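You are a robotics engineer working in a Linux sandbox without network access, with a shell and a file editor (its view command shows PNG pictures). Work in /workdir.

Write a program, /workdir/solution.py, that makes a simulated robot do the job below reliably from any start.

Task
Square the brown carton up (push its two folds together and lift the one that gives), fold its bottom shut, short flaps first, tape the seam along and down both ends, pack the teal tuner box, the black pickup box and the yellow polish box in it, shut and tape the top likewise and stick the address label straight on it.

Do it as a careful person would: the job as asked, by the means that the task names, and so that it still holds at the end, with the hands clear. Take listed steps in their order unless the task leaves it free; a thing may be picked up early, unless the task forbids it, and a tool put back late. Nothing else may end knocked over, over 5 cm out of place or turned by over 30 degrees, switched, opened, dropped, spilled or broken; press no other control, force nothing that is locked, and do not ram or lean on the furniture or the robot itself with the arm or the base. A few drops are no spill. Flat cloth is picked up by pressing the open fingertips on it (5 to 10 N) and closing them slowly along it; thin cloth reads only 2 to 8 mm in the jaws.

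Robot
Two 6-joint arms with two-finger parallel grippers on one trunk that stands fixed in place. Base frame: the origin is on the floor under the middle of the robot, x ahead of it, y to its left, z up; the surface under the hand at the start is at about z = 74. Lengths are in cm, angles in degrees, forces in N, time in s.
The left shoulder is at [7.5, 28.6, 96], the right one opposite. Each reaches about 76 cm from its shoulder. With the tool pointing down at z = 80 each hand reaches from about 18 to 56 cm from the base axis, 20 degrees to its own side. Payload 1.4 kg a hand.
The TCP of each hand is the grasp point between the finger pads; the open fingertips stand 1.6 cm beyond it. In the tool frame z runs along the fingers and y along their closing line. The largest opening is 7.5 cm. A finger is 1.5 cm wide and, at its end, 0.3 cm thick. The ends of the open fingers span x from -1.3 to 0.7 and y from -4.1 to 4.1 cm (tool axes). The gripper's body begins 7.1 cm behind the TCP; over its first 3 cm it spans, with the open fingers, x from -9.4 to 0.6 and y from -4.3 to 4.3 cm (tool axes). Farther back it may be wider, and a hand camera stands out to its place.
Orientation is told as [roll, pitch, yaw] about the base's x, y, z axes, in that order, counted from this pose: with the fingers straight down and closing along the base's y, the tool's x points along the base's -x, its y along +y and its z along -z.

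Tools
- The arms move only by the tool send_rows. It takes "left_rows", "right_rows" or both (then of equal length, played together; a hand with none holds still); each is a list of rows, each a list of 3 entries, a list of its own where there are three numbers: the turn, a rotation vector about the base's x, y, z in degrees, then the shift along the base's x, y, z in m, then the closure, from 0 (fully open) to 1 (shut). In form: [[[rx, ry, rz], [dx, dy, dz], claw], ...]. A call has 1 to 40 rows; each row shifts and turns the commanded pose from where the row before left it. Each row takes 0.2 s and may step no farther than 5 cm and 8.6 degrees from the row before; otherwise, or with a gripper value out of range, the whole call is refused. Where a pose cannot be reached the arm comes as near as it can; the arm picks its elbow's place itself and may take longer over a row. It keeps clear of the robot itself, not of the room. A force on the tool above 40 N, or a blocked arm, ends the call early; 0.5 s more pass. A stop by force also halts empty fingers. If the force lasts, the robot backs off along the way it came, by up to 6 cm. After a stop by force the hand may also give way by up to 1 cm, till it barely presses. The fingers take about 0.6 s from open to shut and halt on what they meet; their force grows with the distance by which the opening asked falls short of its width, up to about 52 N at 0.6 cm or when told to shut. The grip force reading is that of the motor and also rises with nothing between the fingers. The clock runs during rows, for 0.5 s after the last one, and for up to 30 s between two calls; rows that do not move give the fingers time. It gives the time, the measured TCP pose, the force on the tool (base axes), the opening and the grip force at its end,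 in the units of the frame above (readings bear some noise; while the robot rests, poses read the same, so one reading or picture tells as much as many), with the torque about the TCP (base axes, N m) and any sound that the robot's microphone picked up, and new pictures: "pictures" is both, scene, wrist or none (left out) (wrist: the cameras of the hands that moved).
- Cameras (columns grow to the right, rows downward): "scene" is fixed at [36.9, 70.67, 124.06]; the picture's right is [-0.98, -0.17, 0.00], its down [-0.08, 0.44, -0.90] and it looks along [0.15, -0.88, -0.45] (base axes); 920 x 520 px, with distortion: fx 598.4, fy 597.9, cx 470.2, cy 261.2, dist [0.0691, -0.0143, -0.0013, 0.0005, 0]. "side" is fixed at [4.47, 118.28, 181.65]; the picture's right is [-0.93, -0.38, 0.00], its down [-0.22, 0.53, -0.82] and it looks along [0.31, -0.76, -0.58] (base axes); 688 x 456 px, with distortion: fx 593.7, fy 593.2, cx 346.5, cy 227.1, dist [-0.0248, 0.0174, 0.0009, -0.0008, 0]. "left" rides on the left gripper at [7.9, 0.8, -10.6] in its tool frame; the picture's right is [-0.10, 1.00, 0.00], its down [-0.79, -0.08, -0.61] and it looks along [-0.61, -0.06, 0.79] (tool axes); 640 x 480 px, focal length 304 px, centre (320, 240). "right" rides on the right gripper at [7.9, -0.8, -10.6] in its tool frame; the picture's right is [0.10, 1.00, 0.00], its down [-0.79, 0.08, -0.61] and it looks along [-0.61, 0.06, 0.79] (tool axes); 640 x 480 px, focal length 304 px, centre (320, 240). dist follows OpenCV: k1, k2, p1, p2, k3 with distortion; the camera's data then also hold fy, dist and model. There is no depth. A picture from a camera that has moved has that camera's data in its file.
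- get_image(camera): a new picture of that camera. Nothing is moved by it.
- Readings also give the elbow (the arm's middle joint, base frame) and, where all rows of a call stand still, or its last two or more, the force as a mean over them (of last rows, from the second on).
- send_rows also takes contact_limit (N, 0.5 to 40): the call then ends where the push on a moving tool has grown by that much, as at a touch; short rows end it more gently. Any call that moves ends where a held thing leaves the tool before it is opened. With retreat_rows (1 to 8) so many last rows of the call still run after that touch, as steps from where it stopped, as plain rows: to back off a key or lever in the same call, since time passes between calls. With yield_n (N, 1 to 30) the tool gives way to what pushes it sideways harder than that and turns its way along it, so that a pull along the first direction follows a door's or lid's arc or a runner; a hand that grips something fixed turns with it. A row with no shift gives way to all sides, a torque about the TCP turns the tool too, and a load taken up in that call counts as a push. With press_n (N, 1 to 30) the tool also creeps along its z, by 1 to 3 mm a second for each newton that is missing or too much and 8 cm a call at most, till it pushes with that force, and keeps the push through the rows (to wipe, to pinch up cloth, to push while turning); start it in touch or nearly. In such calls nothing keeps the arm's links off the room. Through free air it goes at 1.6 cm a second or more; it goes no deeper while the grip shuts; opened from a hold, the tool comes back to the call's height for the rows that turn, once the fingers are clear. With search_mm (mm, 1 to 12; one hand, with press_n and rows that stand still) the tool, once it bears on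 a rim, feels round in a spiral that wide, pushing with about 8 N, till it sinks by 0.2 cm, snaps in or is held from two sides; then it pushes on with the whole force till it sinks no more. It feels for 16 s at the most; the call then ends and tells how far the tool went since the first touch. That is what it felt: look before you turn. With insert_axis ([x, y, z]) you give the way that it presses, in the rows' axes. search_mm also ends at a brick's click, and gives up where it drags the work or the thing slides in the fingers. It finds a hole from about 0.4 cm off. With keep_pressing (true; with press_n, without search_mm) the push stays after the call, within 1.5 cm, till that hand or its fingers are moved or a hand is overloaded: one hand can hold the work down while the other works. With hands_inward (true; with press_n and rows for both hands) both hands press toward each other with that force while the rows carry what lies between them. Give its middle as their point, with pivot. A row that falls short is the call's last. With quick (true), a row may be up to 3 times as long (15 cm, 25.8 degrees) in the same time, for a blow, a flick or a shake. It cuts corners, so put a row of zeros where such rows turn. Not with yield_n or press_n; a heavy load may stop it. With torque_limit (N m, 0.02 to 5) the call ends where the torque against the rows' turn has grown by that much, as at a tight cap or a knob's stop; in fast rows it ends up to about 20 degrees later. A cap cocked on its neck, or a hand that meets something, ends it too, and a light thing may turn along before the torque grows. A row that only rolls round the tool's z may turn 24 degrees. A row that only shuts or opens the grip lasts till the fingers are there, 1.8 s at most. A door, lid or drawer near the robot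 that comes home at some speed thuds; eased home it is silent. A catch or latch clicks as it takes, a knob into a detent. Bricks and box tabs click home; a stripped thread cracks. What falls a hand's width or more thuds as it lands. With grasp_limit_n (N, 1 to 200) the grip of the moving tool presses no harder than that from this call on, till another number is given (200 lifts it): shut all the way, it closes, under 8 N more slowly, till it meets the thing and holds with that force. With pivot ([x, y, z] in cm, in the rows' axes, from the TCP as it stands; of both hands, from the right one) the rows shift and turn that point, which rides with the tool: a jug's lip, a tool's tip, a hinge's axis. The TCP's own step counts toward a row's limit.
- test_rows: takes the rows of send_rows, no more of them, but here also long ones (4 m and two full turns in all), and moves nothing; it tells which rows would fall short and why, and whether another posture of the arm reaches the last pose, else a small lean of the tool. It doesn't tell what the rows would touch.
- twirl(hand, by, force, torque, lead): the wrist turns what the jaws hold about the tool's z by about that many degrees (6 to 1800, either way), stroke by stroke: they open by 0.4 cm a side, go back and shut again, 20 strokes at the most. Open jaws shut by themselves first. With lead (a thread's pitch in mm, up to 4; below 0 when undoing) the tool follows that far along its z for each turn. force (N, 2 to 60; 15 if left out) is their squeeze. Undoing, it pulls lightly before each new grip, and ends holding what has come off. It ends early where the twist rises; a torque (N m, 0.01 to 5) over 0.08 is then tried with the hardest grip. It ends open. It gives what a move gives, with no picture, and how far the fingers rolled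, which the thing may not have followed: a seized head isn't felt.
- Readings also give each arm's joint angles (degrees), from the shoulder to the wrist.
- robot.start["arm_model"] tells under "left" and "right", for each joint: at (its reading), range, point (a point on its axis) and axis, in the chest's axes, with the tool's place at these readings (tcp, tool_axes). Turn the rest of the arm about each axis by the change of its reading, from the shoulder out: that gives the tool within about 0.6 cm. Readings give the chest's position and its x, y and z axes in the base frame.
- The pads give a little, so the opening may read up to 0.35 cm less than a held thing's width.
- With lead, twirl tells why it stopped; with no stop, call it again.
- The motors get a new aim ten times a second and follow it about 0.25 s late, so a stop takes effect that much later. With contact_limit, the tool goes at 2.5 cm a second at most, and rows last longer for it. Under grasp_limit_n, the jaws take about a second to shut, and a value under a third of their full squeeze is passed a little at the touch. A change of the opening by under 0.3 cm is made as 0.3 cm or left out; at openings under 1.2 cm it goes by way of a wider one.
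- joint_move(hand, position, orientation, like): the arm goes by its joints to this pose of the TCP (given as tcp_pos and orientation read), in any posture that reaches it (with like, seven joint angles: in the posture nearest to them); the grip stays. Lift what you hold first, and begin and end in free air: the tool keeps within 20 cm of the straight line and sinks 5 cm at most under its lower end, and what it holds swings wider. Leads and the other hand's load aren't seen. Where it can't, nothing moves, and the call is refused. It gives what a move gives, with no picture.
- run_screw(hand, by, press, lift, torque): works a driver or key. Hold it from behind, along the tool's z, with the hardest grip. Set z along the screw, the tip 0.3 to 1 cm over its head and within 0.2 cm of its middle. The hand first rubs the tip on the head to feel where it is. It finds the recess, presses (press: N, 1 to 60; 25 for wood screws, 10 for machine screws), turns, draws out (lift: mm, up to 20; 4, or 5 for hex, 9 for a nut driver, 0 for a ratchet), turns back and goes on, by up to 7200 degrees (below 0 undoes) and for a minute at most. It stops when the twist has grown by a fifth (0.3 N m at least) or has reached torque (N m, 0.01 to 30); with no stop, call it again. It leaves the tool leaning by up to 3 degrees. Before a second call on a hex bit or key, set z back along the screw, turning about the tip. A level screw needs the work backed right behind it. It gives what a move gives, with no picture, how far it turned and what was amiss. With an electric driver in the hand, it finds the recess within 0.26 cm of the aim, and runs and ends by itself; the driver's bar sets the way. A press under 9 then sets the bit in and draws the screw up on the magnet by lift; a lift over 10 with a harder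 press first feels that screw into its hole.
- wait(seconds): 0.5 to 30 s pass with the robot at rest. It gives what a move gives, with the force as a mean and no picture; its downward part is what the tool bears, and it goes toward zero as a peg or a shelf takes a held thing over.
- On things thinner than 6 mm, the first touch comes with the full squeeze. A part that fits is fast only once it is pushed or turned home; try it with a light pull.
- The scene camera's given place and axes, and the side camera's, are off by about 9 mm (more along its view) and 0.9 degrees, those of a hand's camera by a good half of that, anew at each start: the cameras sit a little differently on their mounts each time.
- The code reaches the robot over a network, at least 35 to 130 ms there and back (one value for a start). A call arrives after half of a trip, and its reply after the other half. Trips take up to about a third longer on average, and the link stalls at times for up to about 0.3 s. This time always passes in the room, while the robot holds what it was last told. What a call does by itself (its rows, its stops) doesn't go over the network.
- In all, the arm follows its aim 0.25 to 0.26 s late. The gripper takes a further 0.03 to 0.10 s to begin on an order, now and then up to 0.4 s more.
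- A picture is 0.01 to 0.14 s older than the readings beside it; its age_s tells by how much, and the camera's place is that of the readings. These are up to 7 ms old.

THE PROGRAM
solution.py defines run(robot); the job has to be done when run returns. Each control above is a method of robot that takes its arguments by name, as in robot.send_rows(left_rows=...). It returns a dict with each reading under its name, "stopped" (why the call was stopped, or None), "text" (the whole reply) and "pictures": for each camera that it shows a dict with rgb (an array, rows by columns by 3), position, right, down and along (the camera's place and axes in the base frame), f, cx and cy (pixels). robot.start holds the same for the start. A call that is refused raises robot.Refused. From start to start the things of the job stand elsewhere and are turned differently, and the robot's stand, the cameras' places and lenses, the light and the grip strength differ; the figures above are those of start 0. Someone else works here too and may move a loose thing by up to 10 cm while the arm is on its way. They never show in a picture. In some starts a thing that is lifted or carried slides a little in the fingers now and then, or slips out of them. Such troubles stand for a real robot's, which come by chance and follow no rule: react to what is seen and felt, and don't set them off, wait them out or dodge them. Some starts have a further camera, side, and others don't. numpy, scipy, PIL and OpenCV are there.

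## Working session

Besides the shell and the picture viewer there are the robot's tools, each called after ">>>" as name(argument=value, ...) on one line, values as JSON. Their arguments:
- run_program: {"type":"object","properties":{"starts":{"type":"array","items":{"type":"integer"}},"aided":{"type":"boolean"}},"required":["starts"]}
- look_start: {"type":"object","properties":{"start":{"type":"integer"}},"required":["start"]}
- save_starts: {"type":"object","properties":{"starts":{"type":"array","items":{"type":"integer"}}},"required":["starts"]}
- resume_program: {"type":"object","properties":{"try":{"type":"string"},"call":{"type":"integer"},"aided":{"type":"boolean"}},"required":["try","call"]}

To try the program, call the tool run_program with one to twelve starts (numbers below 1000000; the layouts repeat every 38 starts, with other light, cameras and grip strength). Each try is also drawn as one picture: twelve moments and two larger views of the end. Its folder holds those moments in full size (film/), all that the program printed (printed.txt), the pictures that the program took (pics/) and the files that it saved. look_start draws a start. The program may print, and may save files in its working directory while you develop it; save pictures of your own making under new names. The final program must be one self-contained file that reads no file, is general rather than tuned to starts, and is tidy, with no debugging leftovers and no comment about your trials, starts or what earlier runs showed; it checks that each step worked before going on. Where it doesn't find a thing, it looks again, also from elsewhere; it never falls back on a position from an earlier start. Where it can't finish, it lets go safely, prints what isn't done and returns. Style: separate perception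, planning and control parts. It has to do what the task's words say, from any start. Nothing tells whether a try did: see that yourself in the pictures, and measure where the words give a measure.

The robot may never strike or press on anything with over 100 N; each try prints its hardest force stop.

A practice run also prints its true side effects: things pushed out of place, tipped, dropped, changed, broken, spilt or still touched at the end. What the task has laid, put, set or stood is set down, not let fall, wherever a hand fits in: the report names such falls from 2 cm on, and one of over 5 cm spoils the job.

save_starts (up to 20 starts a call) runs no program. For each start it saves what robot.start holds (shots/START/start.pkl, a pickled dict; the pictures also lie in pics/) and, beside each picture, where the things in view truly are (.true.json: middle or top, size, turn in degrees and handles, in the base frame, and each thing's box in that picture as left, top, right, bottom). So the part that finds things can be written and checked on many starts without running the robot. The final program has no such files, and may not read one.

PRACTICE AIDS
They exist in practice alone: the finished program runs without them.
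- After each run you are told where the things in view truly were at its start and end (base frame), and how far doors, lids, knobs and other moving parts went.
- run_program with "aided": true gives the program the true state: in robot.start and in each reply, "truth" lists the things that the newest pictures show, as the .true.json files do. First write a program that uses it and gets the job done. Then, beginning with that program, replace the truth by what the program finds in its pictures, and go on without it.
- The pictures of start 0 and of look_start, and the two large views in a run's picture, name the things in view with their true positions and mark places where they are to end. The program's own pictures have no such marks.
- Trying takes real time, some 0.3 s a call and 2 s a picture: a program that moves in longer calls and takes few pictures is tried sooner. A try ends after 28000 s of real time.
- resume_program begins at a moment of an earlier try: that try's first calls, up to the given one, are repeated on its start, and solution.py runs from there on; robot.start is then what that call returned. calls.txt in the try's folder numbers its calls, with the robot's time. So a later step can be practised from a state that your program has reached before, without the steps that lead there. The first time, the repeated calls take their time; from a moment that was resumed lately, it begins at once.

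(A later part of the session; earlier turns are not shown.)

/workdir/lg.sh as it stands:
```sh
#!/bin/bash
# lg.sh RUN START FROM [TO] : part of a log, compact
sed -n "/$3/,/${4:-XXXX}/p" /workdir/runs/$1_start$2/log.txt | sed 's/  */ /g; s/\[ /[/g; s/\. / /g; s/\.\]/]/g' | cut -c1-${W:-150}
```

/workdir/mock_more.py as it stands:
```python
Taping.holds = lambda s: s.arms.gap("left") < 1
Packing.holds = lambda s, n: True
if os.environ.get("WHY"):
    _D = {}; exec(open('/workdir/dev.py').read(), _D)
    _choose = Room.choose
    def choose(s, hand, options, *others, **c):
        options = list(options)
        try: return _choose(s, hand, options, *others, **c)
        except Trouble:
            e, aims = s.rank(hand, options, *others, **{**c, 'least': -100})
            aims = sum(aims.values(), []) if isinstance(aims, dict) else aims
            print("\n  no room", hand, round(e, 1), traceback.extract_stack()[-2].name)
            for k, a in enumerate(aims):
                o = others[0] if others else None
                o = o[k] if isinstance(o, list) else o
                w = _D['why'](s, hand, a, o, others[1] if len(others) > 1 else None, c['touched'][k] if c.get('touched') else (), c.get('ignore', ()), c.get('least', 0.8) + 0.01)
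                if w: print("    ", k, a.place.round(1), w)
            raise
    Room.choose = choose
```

```bash
cd /workdir && cat src/x_dev.py exp/e41.py exp/all.py; ls runs/077_start29; cat dev.py | head -120
```

```text
# ---- development helpers (not part of the final program)
import time, pickle, os, traceback
np.set_printoptions(precision=1, suppress=True, linewidth=200)
_LOG = open("log.txt", "w")
def log(*a):
    print(*[round(float(x), 2) if isinstance(x, (float, np.floating)) else x for x in a], file=_LOG, flush=True)
_KINDS = {c.__name__: c for c in (Pose, Block, Drum, Aim, ArmModel, Carton)}
def plain(o):
    if type(o).__name__ in _KINDS: return {"__k": type(o).__name__, **{k: plain(v) for k, v in vars(o).items()}}
    if isinstance(o, dict): return {k: plain(v) for k, v in o.items()}
    if isinstance(o, (list, tuple)): return type(o)(plain(v) for v in o)
    return o
def unplain(o):
    if isinstance(o, dict) and "__k" in o:
        r = object.__new__(_KINDS[o["__k"]]); vars(r).update({k: unplain(v) for k, v in o.items() if k != "__k"}); return r
    if isinstance(o, dict): return {k: unplain(v) for k, v in o.items()}
    if isinstance(o, (list, tuple)): return type(o)(unplain(v) for v in o)
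    return o
def _data(o): return {k: plain(v) for k, v in vars(o).items() if k not in ("robot", "room", "arms", "eyes", "reply", "random", "views") and not isinstance(v, Skill) and not callable(v) or isinstance(v, Pose)}
def _parts(job): return dict(job=job, arms=job.arms, room=job.room, eyes=job.eyes, **{k: v for k, v in vars(job).items() if isinstance(v, Skill)})
class Spy:
    def __init__(s, robot):
        s.robot, s.start, s.Refused, s.n, s.truth, s.arms, s.wall, s.offset = robot, robot.start, robot.Refused, 0, {}, None, None, np.zeros(3)
        s.take(robot.start); s.dump = open("replies.pkl", "wb"); s.shots = open("shots.pkl", "wb"); s.pics = 0
    def take(s, r):
        for t in r.get("truth", []) or []:
            s.truth[t["name"]] = dict(t, n=s.n)
            if t["name"].endswith("wall"): s.axis = np.array(t["axis"]); s.wall = round(180 - t["now"], 1) if "back" in t["name"] else t["now"]
    def get_image(s, **k):
        r = s.robot.get_image(**k); s.n += 1; s.take(r); return r
    def wait(s, **k):
        s.n += 1; return s.robot.wait(**k)
    def send_rows(s, **k):
        r = s.robot.send_rows(**k); s.n += 1; s.take(r)
        pickle.dump((s.n, {a: b for a, b in r.items() if a != "pictures"}, dict(s.truth)), s.dump); s.dump.flush()
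        line = f"#{s.n} t{r['t']:.0f}"
        for h in SIDE:
            if h + "_rows" in k:
                P = s.arms.models[h].tool(np.delete(np.array(r[h + "_joint angles"], float), 2))
                line += f" {h[0]} {P(FINGERTIP)} F{np.linalg.norm(r[h + '_force']):.0f} g{r[h + '_finger_gap']}"
        extra = [l[:160] for l in r["text"].split("\n") if l and not l.startswith(("t:", "left_", "right_", "chest", "left joints", "right joints", "truth", "stops so far"))]
        log(line, "w", s.wall, r["stopped"] or "", *extra)
        return r
    def carton(s):
        c = s.truth["brown carton"]; ey = -unit(s.axis); ex = turn(Z, c["yaw"]) @ X; ex = unit(ex - ey * (ex @ ey)); ez = np.cross(ex, ey)
        w = math.radians(s.wall)
        return Pose(np.array(c["centre"]) + s.offset + ez * (0.17 + 8 * math.sin(w)) + ex * 8 * math.cos(w), np.column_stack([ex, -ez, ey]))
    def state(s, cam="scene"):
        if cam: s.get_image(camera=cam)
        T = s.truth
        if "brown carton" not in T or s.wall is None: return
        K = s.carton(); now = lambda end: [round(T.get(f"brown carton {w} {end} flap", {}).get("now", -99)) for w in ("left", "right", "front", "back")]
        log("   TRUE", K.p, round(K.yaw % 180, 1), "up", round(math.degrees(math.acos(np.clip(K.R[2, 2], -1, 1)))), "wall", s.wall, "B", now("bottom"), "T", now("top"))
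def watch(cls, name, after=None, before=None):
    f = getattr(cls, name)
    def g(self, *a, **k):
        if before: before(self, *a, **k)
        r = f(self, *a, **k)
        if after: after(self, r, *a, **k)
        return r
    setattr(cls, name, g)
def watch_fn(name, after):
    f = globals()[name]
    def g(*a, **k):
        t = time.process_time(); r = f(*a, **k); after(r, time.process_time() - t, *a, **k); return r
    globals()[name] = g
TRUE_NAMES = {CARTON: ("brown carton", 0, 360), GUN: ("red tape gun", 0, 360), LABEL: ("address label", 90, 360), **{n: (n, 0, 180) for n in BOXES}}
def rig(robot, resume=None):
    spy = Spy(robot); job = Job(spy); spy.arms = job.arms
    if resume:
        state = pickle.load(open("/workdir/runs/" + resume + ".pkl", "rb")); spy.n, spy.offset = state["n"], state["offset"]; spy.truth = {**state["truth"], **spy.truth}
        for k, o in _parts(job).items(): vars(o).update(unplain(state.get(k, {})))
    def shot(arms, v, *a, **k):
        pickle.dump(dict(n=spy.n, hand=v.hand, readings=v.readings, gap=v.gap, balls=v.balls, f=v.f, centre=v.centre, errors=arms.models[v.hand].errors,
                         jpg=cv2.imencode(".png", v.rgb)[1] if spy.n < 0 else None, truth=dict(spy.truth), offset=spy.offset), spy.shots); spy.shots.flush()
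    watch(Arms, "look", shot)
    def noted(eyes, r, name, pose):
        tn, dy, per = TRUE_NAMES[name]; t = spy.truth.get(tn)
        if t: log("   note", name, pose.p[:2], round(pose.yaw), "err", (pose.p - t["centre"] - spy.offset)[:2], round(wrap(pose.yaw - t["yaw"] - dy, per), 1))
    watch(Eyes, "note", noted)
    def surveyed(eyes, r):
        d = [eyes.places[n].p - spy.truth[t[0]]["centre"] for n, t in TRUE_NAMES.items() if t[0] in spy.truth]
        if d: spy.offset = np.median(d, axis=0) * (1, 1, 0)
        log("   offset", spy.offset, "table", eyes.table.corners()[0, :2], [np.round(m.errors[:6], 1) for m in eyes.arms.models.values()])
    watch(Eyes, "survey", surveyed)
    watch_fn("find_leaflet", lambda r, t, views, table: pickle.dump((dict(leaflet=(r.p, r.R), table=table.corners()[0, :2]), spy.truth), open("world.pkl", "wb")))
    def fitted(r, t, build, guess, views, *a):
        K = r[0] @ build(r[1]).pose; log("   SEEN", K.p, round(K.yaw % 180, 1), "shear", r[1], "agree", r[2], "views", len(views), "cpu", t); spy.state(None)
    watch_fn("fit_carton", fitted)
    watch(Fit, "agreement", lambda fit, r, pose: spy.n > 70 and len(fit.shape.spots) and log("   agree", np.round(np.array(r) * 100)))
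    return spy, job
def play(spy, job, steps):
    for step in steps.split():
        pickle.dump(dict({k: _data(o) for k, o in _parts(job).items()}, n=spy.n, offset=spy.offset, truth=spy.truth), open(f"{step}.pkl", "wb"))
        log("==", step, "from call", spy.n, "cpu", round(time.process_time()))
        try: getattr(job, step.rstrip("2"))()
        except Trouble as e:
            log("!! TROUBLE", e, [f"{f.name}:{f.lineno}" for f in traceback.extract_tb(e.__traceback__)[1:]]); print("trouble in", step, e); spy.state(); return False
        except Exception:
            log(traceback.format_exc()); raise
    pickle.dump(dict({k: _data(o) for k, o in _parts(job).items()}, n=spy.n, offset=spy.offset, truth=spy.truth), open("end.pkl", "wb"))
    log("== end from call", spy.n, "cpu", round(time.process_time())); print("all done"); return True
ALL = "look_round square_up stand_up fold tape turn_over pack fold2 tape2 label tidy_up"
def hooks(spy, job):
    watch(Squaring, "spread", lambda s, r: (log("   spread", r), spy.state()))
    watch_fn("plan_clamp", lambda r, t, *a: log("   clamp", *[np.round(10 * unit(a[3].push) @ a[3].pose.R) for a in r[0].values()], "->", r[1].pose.p[:2], round(r[1].pose.yaw), "cpu", t))
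    watch_fn("plan_shift", lambda r, t, room, c, goal: log("   shift", r[0], c.pose.p[:2], round(c.pose.yaw), "->", r[2].pose.p[:2], round(r[2].pose.yaw), "tool z", r[1]["about"][0].pose.R[:, 2], "cpu", t))
    watch_fn("plan_standing_up", lambda r, t, room, c, goal: log("   rear", r[0], c.pose.p[:2], round(c.pose.yaw + 180), "->", r[2].pose.p[:2], round(r[2].pose.yaw), "tool z", r[1]["about"][0].pose.R[:, 2], "cpu", t))
    watch_fn("plan_swing", lambda r, t, *a: log("   swing", r[1](ROLL)[:2], round(r[1].yaw), "cpu", t))
    watch_fn("plan_work_place", lambda r, t, *a: log("   bench", r.p[:2], round(r.yaw), "cpu", t))
    for name in ("short_flaps", "far_flap", "long_flaps", "hold_down"):
        watch(Folding, name, lambda s, r, *a, name=name: (log("   after", name, *[s.arms.miss(h) for h in SIDE]), spy.state()))
    watch(Taping, "stroke", lambda s, r, aims: (log("   stroke miss", s.eyes.carton.pose.R.T @ s.arms.miss("left"), "R", s.eyes.carton.pose.R.T @ s.arms.miss("right")), spy.state()))
    def ends(s, r):
        K = s.eyes.carton.pose
        for hand, x, heading in (("right", -9, K.yaw + 20), ("left", 9, K.yaw - 130)):
            try: s.eyes.look_at(hand, K(x, 0, 3), 26, heading, 45)
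            except Trouble as e: log("   no look", e)
    watch(Taping, "lay_down", ends)
    watch(Packing, "put_in", lambda s, r, name, aims: name in spy.truth and log("   in carton", name, s.eyes.carton.pose.inv()(spy.truth[name]["centre"] + spy.offset), spy.truth[name].get("tilt")))
    def label(s, r, *a):
        spy.get_image(camera="scene"); t = spy.truth.get("address label"); K = s.eyes.carton.pose
        if t: log("   label", K.inv()(t["centre"] + spy.offset), wrap(t["yaw"] + 90 - K.yaw, 180), t.get("tilt"))
    for name in ("peel", "lay", "press"): watch(Labelling, name, label)
def run(robot):
    spy, job = rig(robot); hooks(spy, job); play(spy, job, ALL)
calls.txt
film
film.png
fold.pkl
log.txt
look_round.pkl
pics
printed.txt
replies.pkl
shots.pkl
solution.py
square_up.pkl
stand_up.pkl
tape.pkl
turn_over.pkl
world.pkl
# offline helpers
import json, pickle, glob, os, sys
for _f in ('a_kin','b_body','c_calib','c_view','d_things','e_fit','e_things','f_plan','f2_asquare','f2_flaps','f2_gun','f2_clamp','f2_boxes','g_ctl','g_eyes'): exec(open(f'/workdir/src/{_f}.py').read())
np.set_printoptions(precision=2, suppress=True, linewidth=200)
def load(path):
    d=json.load(open(path[:-4]+'.json')); d['rgb']=cv2.imread(path)[:,:,::-1].copy(); return d
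def campose(d):
    M=np.array([d['right'],d['down'],d['along']],float).T
    return Pose(d['position'],Rotation.from_matrix(M).as_matrix())
def proj(d,pts,P=None):
    P=P or campose(d); c=P.inv()(np.asarray(pts,float))
    return np.stack([d['f']*c[...,0]/c[...,2]+d['cx'],d['f']*c[...,1]/c[...,2]+d['cy']],-1)
def truth(i):
    th={}
    for f in glob.glob(f'/workdir/shots/{i}/pics/*.true.json'):
        for t in json.load(open(f))['things']: th[t['name']]=t
    return th
def draw(im,uv,col=(255,0,0),closed=True):
    cv2.polylines(im,[np.round(np.asarray(uv)*16).astype(np.int32)],closed,col,1,cv2.LINE_AA,4)
def save(im,name='/workdir/pics/m.png'): cv2.imwrite(name,im[:,:,::-1])
def grid(ims,cols,w=None):
    if w: ims=[cv2.resize(i,(w,int(i.shape[0]*w/i.shape[1])),interpolation=cv2.INTER_AREA) for i in ims]
    h=max(i.shape[0] for i in ims); ww=max(i.shape[1] for i in ims); rows=(len(ims)+cols-1)//cols
    M=np.zeros((rows*h,cols*ww,3),np.uint8)
    for k,i in enumerate(ims): M[(k//cols)*h:(k//cols)*h+i.shape[0],(k%cols)*ww:(k%cols)*ww+i.shape[1]]=i
    return M
CAL35 = {"left": [1.13, 0.67, -0.4, -1.34, -0.39, 0.25, -0.31, -0.08, -0.2, 0.37, 0.11, 0.01, -0.06, -0.95], "right": [-0.48, 0.64, 0.02, 1.0, 1.12, -4.56, 0.05, 0.21, 0.12, 0.08, 0.16, -0.14, -0.4, -1.23]}
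def replies(run):
    f=open(f'/workdir/runs/{run}/replies.pkl','rb'); out=[]
    while True:
        try: out.append(pickle.load(f))
        except EOFError: return out
def projd(d,pts):
    c=campose(d).inv()(np.asarray(pts,float))
    return cv2.projectPoints(c,np.zeros(3),np.zeros(3),np.array([[d['f'],0,d['cx']],[0,d.get('fy',d['f']),d['cy']],[0,0,1]]),np.array(d.get('dist',[0]*5),float))[0][:,0]
def why(room, hand, aim, other=None, load=None, touched=(), ignore=(), lim=2):
    if joint_margin(hand, aim.pose) < -50: return 'far'
    p = aim.posture(hand, load); pts, rad = p.outline[:, :3], p.outline[:, 3]
    g = {f'{n}'[:6]+str(k): (b.distances(pts) - rad) for n, bs in list(room.blocks.items()) + [('t',touched)] if n not in ignore for k, b in enumerate(bs)}
    g = {n: (round(float(d.min()), 1), int(d.argmin())) for n, d in g.items() if d.min() < lim}
    if joint_margin(hand, aim.pose)<5*lim: g['q']=p.q.round().astype(int).tolist()
    if ball_gap(p.front, p.upper_arm) - 1.5<lim: g['own']=round(ball_gap(p.front, p.upper_arm) - 1.5, 1)
    if other and ball_gap(p.bulk, other.bulk)<lim: g['other']=round(ball_gap(p.bulk, other.bulk), 1)
    return g
def true_carton(T):
    c = T["brown carton"]; w = [t for n, t in T.items() if n.endswith("wall")]
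    w = T.get("brown carton left wall") or w[0]
    ey = -unit(w["axis"]); ang = 180 - w["now"] if "back" in w["name"] else w["now"]
    ex = turn(Z, c["yaw"]) @ X; ex = unit(ex - ey * (ex @ ey)); ez = np.cross(ex, ey); a = math.radians(ang)
    return Pose(np.array(c["centre"]) + ez * (0.17 + 8 * math.sin(a)) + ex * 8 * math.cos(a), np.column_stack([ex, -ez, ey]))
def tool_of(r, h): return ArmModel(h, CAL35[h]).tool(np.delete(np.array(r[h + "_joint angles"], float), 2))
STARTS69=(1,3,8,12,14,21,23,28,29,33,34,37)
def survey(run):
    data,T=pickle.load(open(f'/workdir/runs/{run}/survey.pkl','rb')); fs=sorted(glob.glob(f'/workdir/runs/{run}/pics/*.png'))
    fs=[f for f in fs if not os.path.basename(f).startswith('000') and f.endswith(('left.png','right.png'))][:len(data)]
    return [View(h,dict(rgb=cv2.imread(f)[:,:,::-1],f=ff,cx=c[0]+.5,cy=c[1]+.5),q,7.5,ArmModel(h),(),31) for (h,q,ff,c),f in zip(data,fs)],T

def calibrated(s,run='069'):
    V,T=survey(f'{run}_start{s}'); e,poses,pts=pickle.load(open(f'/workdir/runs/{run}_start{s}/cal.pkl','rb'))
    for v,(p,R) in zip(V,poses): v.pose=Pose(p,R); v.mask(ArmModel(v.hand,e[v.hand]))
    return V,T,{h:ArmModel(h,e[h]) for h in e},pts

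def overlay(v,shape,pose,zoom=None,size=400,screens=()):
    r,sp=shape.shown(v,pose,screens); P=v.project(pose(shape.rims[r])); ok=v.sees(pose(shape.rims[r]))
    Q=P[ok] if ok.sum()>3 else P; c=np.clip((Q.min(0)+Q.max(0))/2,0,(640,480)); half=min(320,(Q.max(0)-Q.min(0)).max()/2+12); k=size/2/half
    im=np.where(v.free[...,None]>0,v.rgb,v.rgb//2+np.uint8([0,0,90]))
    im=cv2.warpAffine(im,np.array([[k,0,size/2-k*c[0]],[0,k,size/2-k*c[1]]]),(size,size),flags=cv2.INTER_CUBIC)
    for p in (P-c)*k+size/2: cv2.circle(im,tuple(np.rint(np.clip(p,-999,9999)*4).astype(int).tolist()),4,(0,255,0),-1,cv2.LINE_AA,2)
    return im

def ortho(V,P,xr,yr,res=0.1,stat=np.nanmedian):
    xs,ys=np.meshgrid(np.arange(*xr,res),np.arange(yr[1],yr[0],-res)); G=P(np.stack([xs,ys,xs*0],-1)); st=[]
    for v in V:
        uv=v.project(G).astype(np.float32); ok=cv2.remap(v.free,uv[...,0],uv[...,1],0)>0; im=cv2.remap(v.rgb,uv[...,0],uv[...,1],1).astype(np.float32); im[~ok]=np.nan; st.append(im)
    import warnings; warnings.simplefilter('ignore')
    return np.nan_to_num(stat(st,0)).astype(np.uint8)
def gridl(im,xr,yr,res,step=2):
    for x in range(int(np.ceil(xr[0]/step))*step,int(xr[1]),step):
        u=int((x-xr[0])/res); im[:6,u]=255; cv2.putText(im,str(x),(u-6,18),0,.35,(255,255,255))
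    for y in range(int(np.ceil(yr[0]/step))*step,int(yr[1]),step):
        u=int((yr[1]-y)/res)-1; im[u,:6]=255; cv2.putText(im,str(y),(8,u+3),0,.35,(255,255,255))
    return im
def layout(i):
    """true poses of a layout; table and leaflet from a survey where there is one"""
    T=truth(i)
    for run in sorted(glob.glob(f'/workdir/runs/*_start{i}/survey.pkl')): T={**pickle.load(open(run,'rb'))[1],**T}
    worlds=[pickle.load(open(p,'rb')) for p in sorted(glob.glob(f'/workdir/runs/*_start{i}/world.pkl'))[:1]]
    for F,t in worlds: T={**t,**T}
    f=lambda n,z,dy=0: Pose((*T[n]['centre'][:2],TABLE_Z+z),turn(Z,T[n]['yaw']+dy)) if n in T else None
    W={CARTON:f('brown carton',0),GUN:f('red tape gun',2.9),LABEL:f('address label',7.5,90),**{n:f(n,BOXES[n][2]/2) for n in BOXES}}
    p=f'/workdir/runs/069_start{i}/found.pkl'
    for F in [pickle.load(open(p,'rb'))] if os.path.exists(p) else [w[0] for w in worlds]: W['leaflet']=Pose(*F['leaflet']); W['table']=F['table']
    return W

def room_of(W):
    room=Room()
    for n in THINGS: room.put(n,W[n])
    e=W.get('table',(W[GUN].p[0]-20,W[GUN].p[1]-77)); room.bound(Block(Pose((e[0]+50,e[1]+100,54)),(100,200,40)),W.get('leaflet',Pose((e[0]+41,e[1]+49,74))),W[GUN]); return room
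FULL=[i for i in range(38) if all(layout(i)[n] is not None for n in THINGS)]
def state(run, step):
    G={}; exec(open('/workdir/src/x_dev.py').read().split('def _data')[0].replace('open("log.txt", "w")','None'), globals())
    return unplain(pickle.load(open(f'/workdir/runs/{run}/{step}.pkl','rb')))
def tools(run, step, n):
    M=state(run,step)['arms']['models']; r=[x for x in replies(run) if x[0]==n][0][1]
    return {h:M[h].tool(np.delete(np.array(r[h+'_joint angles'],float),2)) for h in SIDE}, r

def shots(run):
    f=open(f'/workdir/runs/{run}/shots.pkl','rb'); out=[]
    files=[p for p in sorted(glob.glob(f'/workdir/runs/{run}/pics/*.png')) if p.endswith(('left.png','right.png')) and not os.path.basename(p).startswith('000')]
    while True:
        try: out.append(pickle.load(f))
        except EOFError: return list(zip(out[::-1], files[::-1]))[::-1]
def view_of(d, p):
    return View(d['hand'], dict(rgb=cv2.imread(p)[:,:,::-1], f=d['f'], cx=d['centre'][0]+.5, cy=d['centre'][1]+.5), d['readings'], d['gap'], ArmModel(d['hand'], d['errors']), d['balls'])
```

```bash
cd /workdir && tail -30 runs/077_start29/printed.txt | cut -c1-600; ./lg.sh 077 29 132 190 | cut -c1-220 | head -70
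```

```text
trouble in turn_over the hands do not get hold of it
== tape from call 132 cpu 36
 swing [38 28] 46 cpu 0.05
#133 t259 l [44.4 27.4 81 ] F1 g6.0 w 89.9 
 agree [43 62]
 note tape gun [52.9 29.7] 3 err [0.6 0.2] -0.4
 note tape gun [52.7 29.5] 3 err [0.4 -0 ] -0.5
#135 t260 l [44.3 27.4 75 ] F1 g6.0 w 89.9 
#136 t261 l [44.2 27.4 74.8] F2 g6.0 w 89.9 
#137 t262 l [44.2 27.5 74.8] F2 g2.18 w 89.9 
#138 t266 l [31.4 17 74.9] F6 g2.18 w 89.9 
#139 t267 l [31.3 17.1 74.9] F3 g5.98 w 89.9 
#140 t268 l [31 17.2 80.8] F2 g5.98 w 89.9 
 note tape gun [36.1 24.7] 46 err [0.3 0.4] -1.0
 agree [41 58]
 note tape gun [36 24.4] 46 err [0.3 0.1] -1.0
#142 t275 l [32.9 18.6 80.9] F2 g5.98 w 89.9 
 agree [31 15]
 note tape gun [36.1 24.3] 46 err [0.3 0 ] -1.3
 note tape gun [36 24.4] 46 err [0.3 0.1] -1.0
#144 t277 l [32.9 18.6 74.9] F2 g5.98 w 90.0 
#145 t277 l [33 18.7 74.7] F1 g5.98 w 90.0 
#146 t278 l [32.9 18.7 74.7] F2 g5.98 w 90.0 
#147 t280 l [32.9 18.6 74.8] F2 g2.18 w 90.0 
#148 t282 l [33.2 19.1 80.6] F1 g0.0 w 90.0 stopped in row 6 (left hand): the held thing left the tool; the commanded pose is now the measured one sto
#149 t289 l [29.6 -14.3 110.1] F2 g0.0 w 90.0 
#150 t290 l [31.5 -13 110 ] F4 g0.0 w 90.0 
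#151 t291 l [31.4 -12.9 109.1] F2 g0.0 w 90.0 
#152 t292 l [31.5 -12.9 108.5] F3 g0.0 w 90.0 
#153 t293 l [31.6 -12.9 108.4] F3 g0.0 w 90.0 
#154 t294 l [34.5 -10.3 107.8] F4 g0.0 w 90.0 
 stroke miss [6.4 1.2 0.3] R [0.1 0.4 1.3]
 TRUE [42.2 -1 87.1] 38.0 up 180 wall 90.0 B [90, 90, 79, 89] T [1, 0, 0, 9]
#156 t296 l [34.7 -10.2 111.4] F3 g0.0 w 90.0 
 stroke miss [6.6 1.4 0.1] R [0.1 0.4 1.3]
 TRUE [42.2 -1 87.1] 38.0 up 180 wall 90.0 B [90, 90, 79, 89] T [1, 0, 0, 9]
#158 t298 l [31.9 -12.6 114.3] F2 g0.0 w 90.0 left hand out of reach, approached as far as the arm can: row 8 (row 8: the arm would meet the other arm
 stroke miss [0 0 0] R [0.1 0.4 1.3]
 TRUE [42.2 -1 87.1] 38.0 up 180 wall 90.0 B [90, 90, 79, 89] T [1, 0, 0, 9]
#160 t302 r [48 -0.5 93.4] F6 g0.0 w 89.9 
#161 t303 r [47.8 -1 93.2] F4 g0.0 w 89.9 
#162 t304 r [47.8 -1.2 93.3] F7 g0.0 w 89.9 
#163 t310 l [47.3 -0.5 111.6] F4 g0.0 w 89.9 
#164 t316 l [62.4 10.9 109 ] F8 g0.0 w 89.8 
 stroke miss [1.3 0.2 -1.7] R [0.1 -0 1 ]
 TRUE [42.1 0.5 87.1] 36.0 up 180 wall 89.8 B [89, 89, 47, 79] T [1, 0, 0, 2]
#166 t322 l [62.8 11.5 102.4] F2 g0.0 w 89.8 
 stroke miss [-5.2 2.7 3.1] R [0.1 -0.1 1 ]
 TRUE [42.1 0.5 87.1] 36.0 up 180 wall 89.8 B [89, 89, 47, 79] T [1, 0, 0, 2]
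#168 t327 l [64.1 12 106.3] F6 g0.0 w 89.8 
 stroke miss [-0.3 -0.3 1.1] R [0.1 -0.1 0.9]
 TRUE [42.1 0.5 87.1] 36.0 up 180 wall 89.8 B [89, 89, 47, 79] T [1, 0, 0, 2]
#170 t328 r [47.6 0.4 97.9] F3 g0.0 w 89.7 
#171 t335 l [33.3 19.4 81.1] F2 g0.0 w 89.7 
#172 t336 l [33.2 19.2 80.9] F1 g0.0 w 89.7 
#173 t336 l [33.1 18.9 80.8] F1 g0.0 w 89.7 
#174 t337 l [32.9 19 80.7] F2 g0.0 w 89.7 
#175 t340 l [32.6 19.2 78.5] F7 g0.0 w 89.7 stopped in row 7 (left hand): the force on the tool passed its limit at 56 N (the readings are from after 
#176 t341 l [33.3 20.4 78.4] F8 g4.9 w 89.7 stopped in row 3 (left hand): the force on the tool passed its limit at 60 N (the readings are from after 
#177 t342 l [31.8 19 80.6] F2 g5.96 w 89.7 
 note tape gun [36.1 24.7] 46 err [-1.1 0.3] -9.0
 agree [32 20]
 note tape gun [37.6 24.5] 54 err [0.4 0 ] -0.9
#179 t345 r [33.1 -15.1 103.2] F4 g0.0 w 89.7 
#181 t348 l [47.6 10.6 100.3] F6 g5.96 w 89.7 
#183 t350 l [31.8 6 105 ] F2 g5.96 w 89.7 
#185 t352 r [35.8 -13 108.9] F4 g0.0 w 89.7 
 SEEN [42 1.2 87.2] 35.9 shear 0 agree 0.11 views 2 cpu 0.28
 TRUE [41.8 1.1 87.1] 37.0 up 180 wall 89.7 B [87, 87, 46, 51] T [1, 0, 1, 0]
== turn_over from call 186 cpu 40
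 clamp [9 -0 4] [0 8 6] -> [43.5 -1 ] 88 cpu 0.37
```

View /workdir/runs/077_start29/film.png

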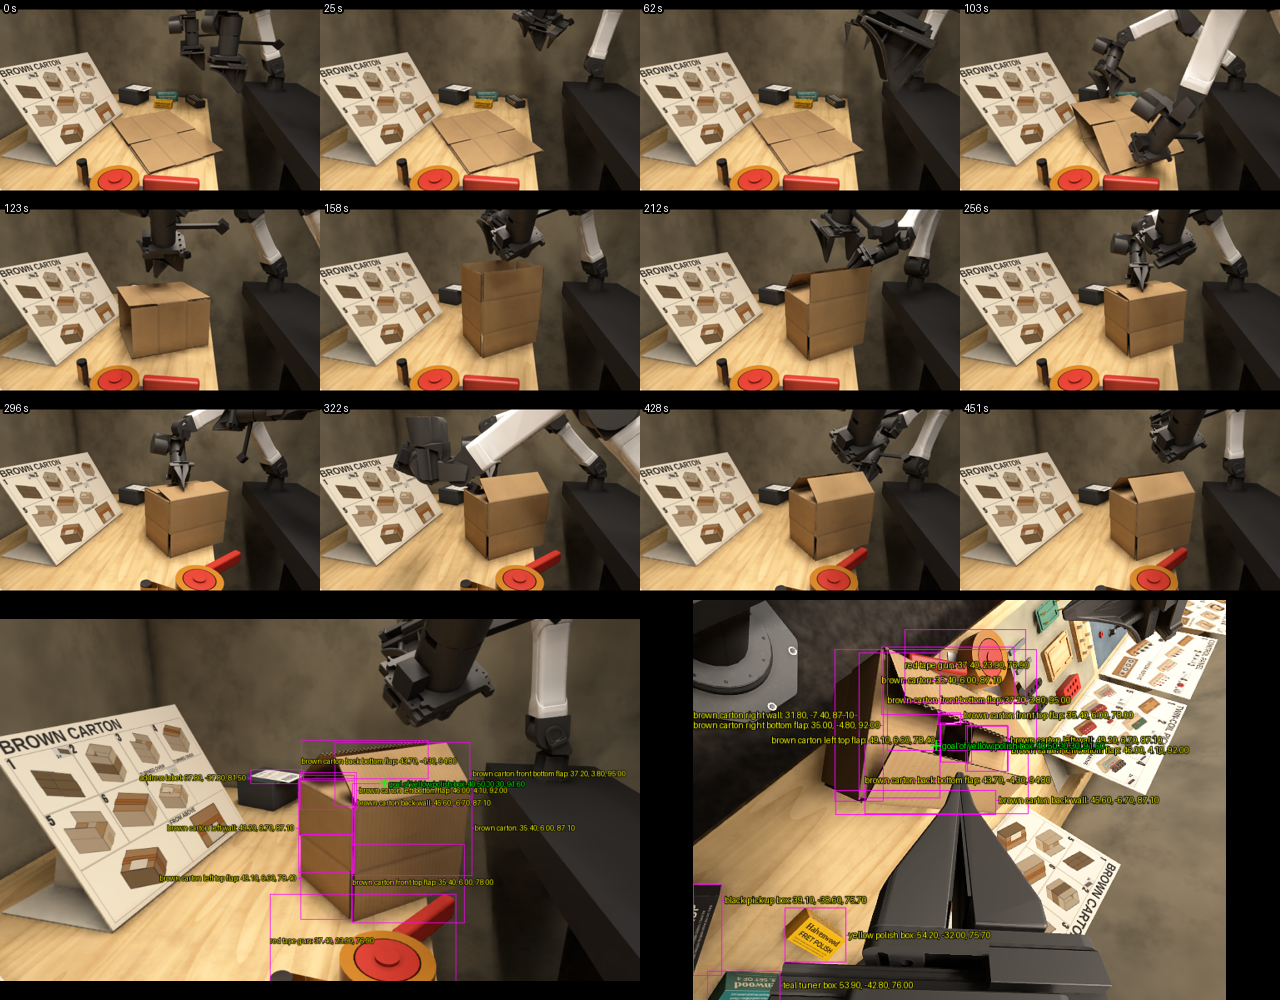

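```bash
cd /workdir && cat src/f2_asquare.py; for s in 1 21 2; do grep -n "stopped" runs/077_start$s/log.txt | head -2 | cut -c1-200; done; ./lg.sh 077 29 186 215 | cut -c1-150 | head -16; cat ed.py m.sh
```

```text
# ---------------------------------------------------------------- planning: squaring the carton

SHORT_WALL = RIGHT_FOLD - CREASE
TIP_HEIGHTS = (0.9, 1.15, 0.65, 1.0)
OVERBENT = -45
CLEAR_OF_ROBOT = (22.5, 20.5, 18.3)
OVERRUN = 2.5
FOLD_GRIPS = sorted((abs(offset) / 12 + abs(tilt - 12) / 80, offset, tilt) for offset in (0, -2, 2, -3.6, 3.6) for tilt in (0, 12, 24, 36))


def under_middle(flat, shear):
    """From the frame of the lying tube's front wall to that under its middle."""
    return flat @ Pose(X * WALL_HALF[1] * math.sin(math.radians(shear)))


def stop_stages(found, flat, slide, offset, tilt, swing):
    """The shut left hand's aims: leaning outward, its tip backs the left fold and later shoves the carton along."""
    def aim(x, z, lean=30, ahead=0, down=0, share=0.0, frame=flat):
        axes = frame.R @ turn(Z, -swing) @ turn(X, tilt) @ turn(Y, -lean) @ tool_axes(-Z, -Y)
        corner = vec(0.7 if tilt or swing else -0.3, 0, 1.6)
        return Aim.at(frame(LEFT_FOLD + slide * share + x, offset, z), axes, corner, frame.R @ vec(ahead, 0, -down), 0.0)

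    backing = aim(-0.3, 0, down=7)
    return {"above": [aim(-1.2, 8, frame=found)], "beside": [aim(-0.9, 0.45, frame=found)],
            "drag": [aim(-0.3, 0.35, ahead=ahead, frame=frame) for ahead, frame in ((0, found), (3, found), (3, flat), (0, flat))],
            "squeeze": [aim(-0.3, 0.35), backing], "pop": [backing],
            "raise": [backing, backing, aim(-0.3, 1.3, 33, 8), aim(-0.3, 1.3, 35, 8, share=0.36), aim(-0.3, 1.3, 39, 8, share=0.72),
                      aim(-0.3, 1.0, 43, 8, share=1), aim(-0.3, 0.7, 43, 8, share=1)],
            "leave": [aim(-2, 2.5, 45, share=1), aim(-8, 9, 40, share=1), aim(-14, 17, 30, share=1)]}


def lift_stages(found, flat, slide, offset, tilt, tip, shear=0):
    """The open right hand's aims: the tip of its outer finger squeezes and lifts the right fold, then both fingers bend it over."""
    def aim(x, z, lean=18, squeeze=0, down=0, share=0.0, pitch=0.0, deep=0.0, frame=flat):
        axes = frame.R @ turn(X, tilt + pitch * max(0, 25 - tilt)) @ turn(Y, lean) @ tool_axes(-Z, -Y)
        corner = vec(0.7 if tilt or pitch else -0.3, -FULL_GAP / 2, 1.6 - deep)
        push = unit(vec(LEFT_FOLD - x, 0, -z)) * squeeze - Z * down
        return Aim.at(frame(x + slide * share, offset, z), axes, corner, frame.R @ push, FULL_GAP)

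    def arc(angle, lean, squeeze=0, down=0, share=1.0, pitch=1.0, deep=0.0):
        x, _, z = vec(CREASE + 0.1, 0, CARD) + turn(Y, -angle) @ X * SHORT_WALL
        return aim(x, z, lean, squeeze, down, share, pitch, deep)

    beside = aim(RIGHT_FOLD + 0.6, tip, frame=found)
    return {"above": [beside.away(Z * 7)], "beside": [beside],
            "drag": [aim(RIGHT_FOLD, tip, 18, squeeze, frame=frame) for squeeze, frame in ((0, found), (3, found), (3, flat), (0, flat))],
            "squeeze": [aim(RIGHT_FOLD + 0.3, tip)] * 2 + [aim(RIGHT_FOLD, tip), aim(RIGHT_FOLD, tip, 18, 8)],
            "pop": [aim(RIGHT_FOLD, tip + 2.5, 18, squeeze) for squeeze in (10, 18, 26)]
            + [arc(22, 18, 18, 0, 0, 0, 0.3), arc(34, 18, 12, 0, 0, 0, 0.4)],
            "raise": [arc(48, 18, 6, 0, 0, 0, 0.45), arc(62, 18, 3, 0, 0, 0, 0.5), arc(62, 17, 9, 0, 0, 0.3, 0.2),
                      arc(72, 15, 9, 0, 0.36, 0.6, 0.2), arc(86, 12, 9, 0, 0.72, 0.9, 0.2), arc(100, 8, 9, deep=0.2), arc(102, -4, 9, 8)],
            "leave": [arc(102, -4, 4, 10)],
            "again": [arc(87 - shear, -4).away(flat.R @ vec(1, 0, 4)), arc(87 - shear, -4).away(flat.R[:, 0]), arc(90 - shear, -4, 3, 3),
                      arc(95 - shear / 2, -4, 3, 4), arc(100, -4, 0, 8)],
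            "bend": [arc(angle, -4, 0, 10) for angle in (112, 125, 135, 142)],
            "release": [arc(angle, -4, 0, down) for angle, down in ((130, 6), (115, 4), (100, 2))]
            + [arc(90, -4).away(flat.R @ vec(out, 0, up)) for out, up in ((0, 0.3), (3.5, 0.5), (4, 5))]}


def plan_bending(room, middle, shear, left):
    """The right hand's aims that bend the open tube over once more."""
    flat = under_middle(middle, -shear)
    options = ((cost, {name: aims for name, aims in lift_stages(flat, flat, 0, *grip, 1, shear).items() if name in ("again", "bend", "release")})
               for cost, *grip in FOLD_GRIPS)
    return room.choose("right", options, left, ignore=[CARTON], least=0.0, enough=1.2)


def plan_squaring(room, found, tip):
    """Both hands' aims for each stage of squaring, the frame to which they first drag the carton, and that of its front wall afterwards."""
    conditions = dict(ignore=(CARTON, "table"), least=-1.0, enough=1.2)
    best, plan = -math.inf, None
    slides = sorted(range(4, 13, 2), key=lambda slide: abs(found(slide + OVERRUN, 0, 0)[1] - 1))
    for clear, slide, aside in itertools.product(CLEAR_OF_ROBOT, slides, (0, 1.5)):
        tube = lying(under_middle(found @ Pose(X * slide), OVERBENT), OVERBENT).blocks()
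        corners = np.vstack([line(*block.corners()[[0, 3, 7, 4, 0]]) for block in tube])
        drag = found.R[:, 0] * aside + X * max(0, clear - corners[corners[:, 2] > TABLE_Z + 8, 0].min())
        flat = found.shifted(drag)
        stops = ((cost + swing / 40, stop_stages(found, flat, slide, *grip, swing)) for swing in (0, 15, 30) for cost, *grip in FOLD_GRIPS)
        left = room.rank("left", stops, **conditions)
        right = room.rank("right", ((cost, lift_stages(found, flat, slide, *grip, tip)) for cost, *grip in FOLD_GRIPS), **conditions)
        ease = min(left[0], right[0], room.space(corners + drag, [CARTON]) + 0.3) - aside / 3
        if ease > best + 0.15:
            best, plan = ease, ({"left": left[1], "right": right[1]}, flat, flat @ Pose(X * (slide + OVERRUN)))
        if best > 0.5:
            break
    if best < -1.2:
        raise Trouble("there is no room to square the carton")
    return plan
64:#77 t124 r [42.9 -1.9 87. ] F7 g7.49 w 135.0 stopped in row 12 (right hand): the force on the tool passed its limit at 44 N (the readings are from after the stop); the commanded pose is now the mea
77:#88 t156 r [36.7  1.9 87.1] F6 g7.48 w 135.0 stopped in row 12 (right hand): the force on the tool passed its limit at 42 N (the readings are from after the stop); the commanded pose is now the mea
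180:#181 t342 r [ 37.4   8.  100.1] F6 g0.0 w 88.1 stopped in row 9 (right hand): the force on the tool passed its limit at 48 N (the readings are from after the stop); the commanded pose is now the m
50:#63 t105 l [43.2 20.5 74.3] F2 g0.0 r [50.4 -3.5 91.2] F7 g7.5 w 63.2 stopped in row 22 (left hand): the force on the tool passed its limit at 40 N (the readings are from after the stop); the comma
#93 t186 l [46.3 3.2 99.1] F1 g7.48 w 87.5 
#94 t187 l [46.3 3.2 98.9] F1 g7.48 w 87.5 
#95 t188 l [46.4 3.1 99 ] F6 g7.48 w 87.5 
#96 t190 l [43 0.8 92 ] F6 g7.48 w 87.6 
#97 t193 l [43 0.8 91.9] F3 g7.48 r [34.5 -7.1 101.9] F2 g1.52 w 87.6 
 after short_flaps [0.2 -0.3 -0.1] [0.1 -0.1 0 ]
 TRUE [43.2 -1.4 87.1] 39.0 up 180 wall 87.6 B [94, 93, -1, -2] T [1, 0, 0, 1]
#99 t196 r [37.3 -13.8 105.2] F3 g1.52 w 87.6 
 SEEN [43.3 -1.1 87.2] 38.2 shear 3 agree 0.19 views 1 cpu 0.29
 TRUE [43.2 -1.4 87.1] 39.0 up 180 wall 87.6 B [94, 93, -1, -2] T [1, 0, 0, 1]
#101 t200 r [38.2 -15.4 100.3] F3 g3.0 w 87.6 
#102 t202 r [41.6 -12.8 98.3] F4 g3.0 w 87.6 
#103 t203 r [41.6 -12.8 98.2] F2 g0.26 w 88.1 
#104 t208 r [37.3 -8.4 93.1] F10 g2.6 w 87.7 
#105 t210 l [39.6 5.3 102.8] F3 g7.48 w 87.7 
#106 t212 r [38.1 -9.9 94.8] F2 g0.28 w 87.6 
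def sub(path, old, new, n=1):
    path = '/workdir/src/' + path + '.py' if '/' not in path and '.' not in path else path
    s = open(path).read(); assert s.count(old) >= 1, (path, old[:80]); open(path, 'w').write(s.replace(old, new) if n == 0 else s.replace(old, new, n))
def between(path, a, b, new):
    path = '/workdir/src/' + path + '.py'
    s = open(path).read(); i = s.index(a); j = s.index(b, i) if b else len(s); open(path, 'w').write(s[:i] + new + s[j:])
def app(path, new): open('/workdir/src/' + path + '.py', 'a').write(new)
#!/bin/bash
# mock on two cores: m.sh [layouts...]
cd /workdir; export OMP_NUM_THREADS=1
if [ $# = 0 ]; then A=h0; B=h1; else A=""; B=""; k=0; for i in "$@"; do if [ $((k%2)) = 0 ]; then A="$A $i"; else B="$B $i"; fi; k=$((k+1)); done; fi
M=a python3 mock.py $A > /tmp/a.txt 2>&1 &
if [ -n "$B" ]; then M=b python3 mock.py $B > /tmp/b.txt 2>&1; else : > /tmp/b.txt; fi; wait
cat /tmp/a.txt /tmp/b.txt | grep -v "^trouble in\|^all done" | sed 's/all done//; s/trouble in \([a-z_0-9]*\) .*/\1/' | tr -d '"' | sed -z 's/\n    robot time/ t/g' | cut -c1-260
```

```bash
cd /workdir && awk '/== turn_over/{f=1} f' runs/077_start29/log.txt | cut -c1-170 | head -22; cat mock.py | head -90; sed -n 44,52p runs/077_start2/log.txt | cut -c1-170
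```

```text
== turn_over from call 186 cpu 40
   clamp [ 9. -0.  4.] [0. 8. 6.] -> [43.5 -1. ] 88 cpu 0.37
#187 t358 l [52.9  9.4 90.1] F1 g0.0 w 89.7 
#188 t361 r [31.2 -6.1 93.7] F4 g0.0 w 89.7 
#189 t362 l [51.6  8.4 89.8] F7 g0.0 r [32.4 -5.2 93.6] F4 g0.0 w 89.7 
#190 t362 l [51.4  8.5 88.5] F3 g0.0 r [32.5 -6.2 91.7] F2 g0.0 w 89.7 
#191 t363 l [51.4  8.6 88.4] F3 g0.0 r [32.2 -5.9 91.4] F2 g0.0 w 89.7 
#192 t364 l [51.3  8.6 88.4] F5 g0.0 r [32.2 -5.9 91. ] F4 g0.0 w 89.7 
#193 t365 l [51.   8.4 88.2] F7 g0.0 r [32.4 -5.8 90.8] F3 g0.0 w 89.7 
#194 t367 l [52.4  9.9 88.2] F8 g0.0 r [30.6 -7.  91. ] F3 g0.0 w 89.7 
#195 t370 l [ 34.6  13.4 104.1] F3 g0.0 w 89.7 
#197 t374 r [ 35.2 -10.2 108.9] F4 g0.0 w 89.7 
   SEEN [41.5  0.9 87.2] 36.5 shear 0 agree 0.13 views 2 cpu 0.27
   TRUE [41.3  0.9 87.1] 38.0 up 180 wall 89.7 B [87, 87, 46, 51] T [1, 0, 1, 0]
   clamp [9. 0. 4.] [0. 8. 6.] -> [43.5 -1. ] 88 cpu 0.39
#199 t377 l [52.3  9.1 90.2] F2 g0.0 w 89.7 
#200 t380 r [30.9 -6.4 93.6] F3 g0.0 w 89.7 
#201 t381 l [50.9  8.2 89.7] F7 g0.0 r [32.2 -5.6 93.5] F3 g0.0 w 89.7 
#202 t382 l [50.8  8.4 88.5] F6 g0.0 r [32.  -6.4 91.8] F4 g0.0 w 89.7 
#203 t383 l [50.7  8.4 88.3] F6 g0.0 r [32.  -6.4 91.4] F1 g0.0 w 89.7 
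#204 t383 l [50.8  8.5 88.4] F5 g0.0 r [31.9 -6.3 91.2] F2 g0.0 w 89.7 
#205 t385 l [50.6  8.2 88. ] F9 g0.0 r [32.2 -6.1 91. ] F4 g0.0 w 89.7 
#!/usr/bin/env python3
# dry run of solution.py without physics or pictures: mock.py LAYOUT...   (eyes return what is expected)
import sys, os, pickle, numpy as np, time, glob, json
D = {}; exec(open('/workdir/dev.py').read(), D)
work = f'/tmp/mock{os.environ.get("M", "")}'; os.makedirs(work, exist_ok=True); os.chdir(work)
for lay in (D['FULL'] if sys.argv[1] == 'all' else D['FULL'][int(sys.argv[1][1])::2] if sys.argv[1][0] == 'h' else map(int, sys.argv[1:])):
    G = {'__name__': 'solution'}; exec(compile(open('/workdir/solution.py').read(), 'solution.py', 'exec'), G)
    Pose, from_rpy, to_rpy, from_rotvec, inverse, Block = (G[k] for k in 'Pose from_rpy to_rpy from_rotvec inverse Block'.split())
    r = pickle.load(open(f'/workdir/shots/{lay}/start.pkl', 'rb')); W = {k: Pose(v.p, v.R) if hasattr(v, 'R') else v for k, v in D['layout'](lay).items()}
    class Robot:
        class Refused(Exception): pass
        def __init__(s):
            s.r = dict(r, truth=[], stopped=None, text='', pictures={}); s.start = dict(s.r); s.width = {'left': 0, 'right': 0}
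            s.P = {h: Pose(r[h + '_tcp_pos'], from_rpy(r[h + '_orientation'])) for h in ('left', 'right')}
        def send_rows(s, **k):
            for h in s.P:
                rows = k.get(h + '_rows')
                if not rows: continue
                assert 1 <= len(rows) <= 40
                for w, d, c in rows:
                    assert np.linalg.norm(w) <= 8.6 and np.linalg.norm(d) <= 0.05 and 0 <= c <= 1
                    s.P[h] = Pose(s.P[h].p + 100 * np.array(d), from_rotvec(w) @ s.P[h].R)
                n = len(rows)
                s.r.update({h + '_tcp_pos': list(s.P[h].p), h + '_orientation': list(to_rpy(s.P[h].R)), h + '_joint angles': list(np.insert(inverse(h, s.P[h]), 2, 0)), h + '_finger_gap': round(7.5 * (1 - c), 2)})
            s.r['t'] += 0.2 * n + 0.6
            return dict(s.r)
        def get_image(s, camera): return dict(s.r, pictures={camera: dict(rgb=np.zeros((480, 640, 3), np.uint8), f=304, cx=320, cy=240)})
        def wait(s, **k): return dict(s.r)
    e = W.get('table', (W['tape gun'].p[0] - 20, W['tape gun'].p[1] - 77))
    G.update(match_features=lambda v: None, calibrate=lambda v, m: {h: G['ArmModel'](h) for h in G['SIDE']}, find_table=lambda v: Block(Pose((e[0] + 50, e[1] + 100, 54)), (100, 200, 40)),
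             find_leaflet=lambda v, t: W.get('leaflet', Pose((e[0] + 41, e[1] + 49, 74))), find=lambda th, *a: W[[n for n, t in G['THINGS'].items() if t is th][0]],
             fit_carton=lambda build, guess, *a: (guess, 0, 1))
    G['Eyes'].locate = lambda s, name, views: s.places[name]
    G['Arms'].pose = lambda s, h: s.aim[h].pose if h in getattr(s, 'aim', {}) else s.models[h].tool(s.readings(h))
    G['Squaring'].spread = lambda s: 36.4; G['Carrying'].spread = lambda s: 22.3
    exec(open('/workdir/mock_more.py').read(), G)
    t = time.time(); R = Robot(); print(lay, end=' '); G['run'](R); print('    robot time', round(R.r['t'] - r['t']), 'cpu', round(time.time() - t), [l for l in open('log.txt') if l.startswith('!!')], flush=True)
    os.rename('log.txt', f'log{lay}.txt')
#58 t91 l [42.1 22.9 74.6] F2 g0.0 r [ 52.7 -11.3  76.3] F5 g7.5 w 2.0 
#59 t92 l [42.1 23.  74.6] F2 g0.0 w 2.0 
#60 t95 l [42.3 22.8 74.2] F12 g0.0 r [ 52.2 -10.   76.5] F6 g7.5 w 2.0 
#61 t100 l [42.2 23.1 74.1] F19 g0.0 r [51.2 -7.2 84.4] F11 g7.5 w 32.3 
   spread 36.46
   TRUE [46.5  5.7 78.6] 107.5 up 90 wall 32.3 B [0, 0, 0, 0] T [0, 0, 0, 0]
#63 t105 l [43.2 20.5 74.3] F2 g0.0 r [50.4 -3.5 91.2] F7 g7.5 w 63.2 stopped in row 22 (left hand): the force on the tool passed its limit at 40 N (the readings are from
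#64 t108 l [40.5 27.6 91.4] F2 g0.0 r [48.1  3.6 90.3] F11 g7.48 w 106.0 
#65 t111 r [45.9  9.4 85.7] F28 g7.48 w 135.1 
```

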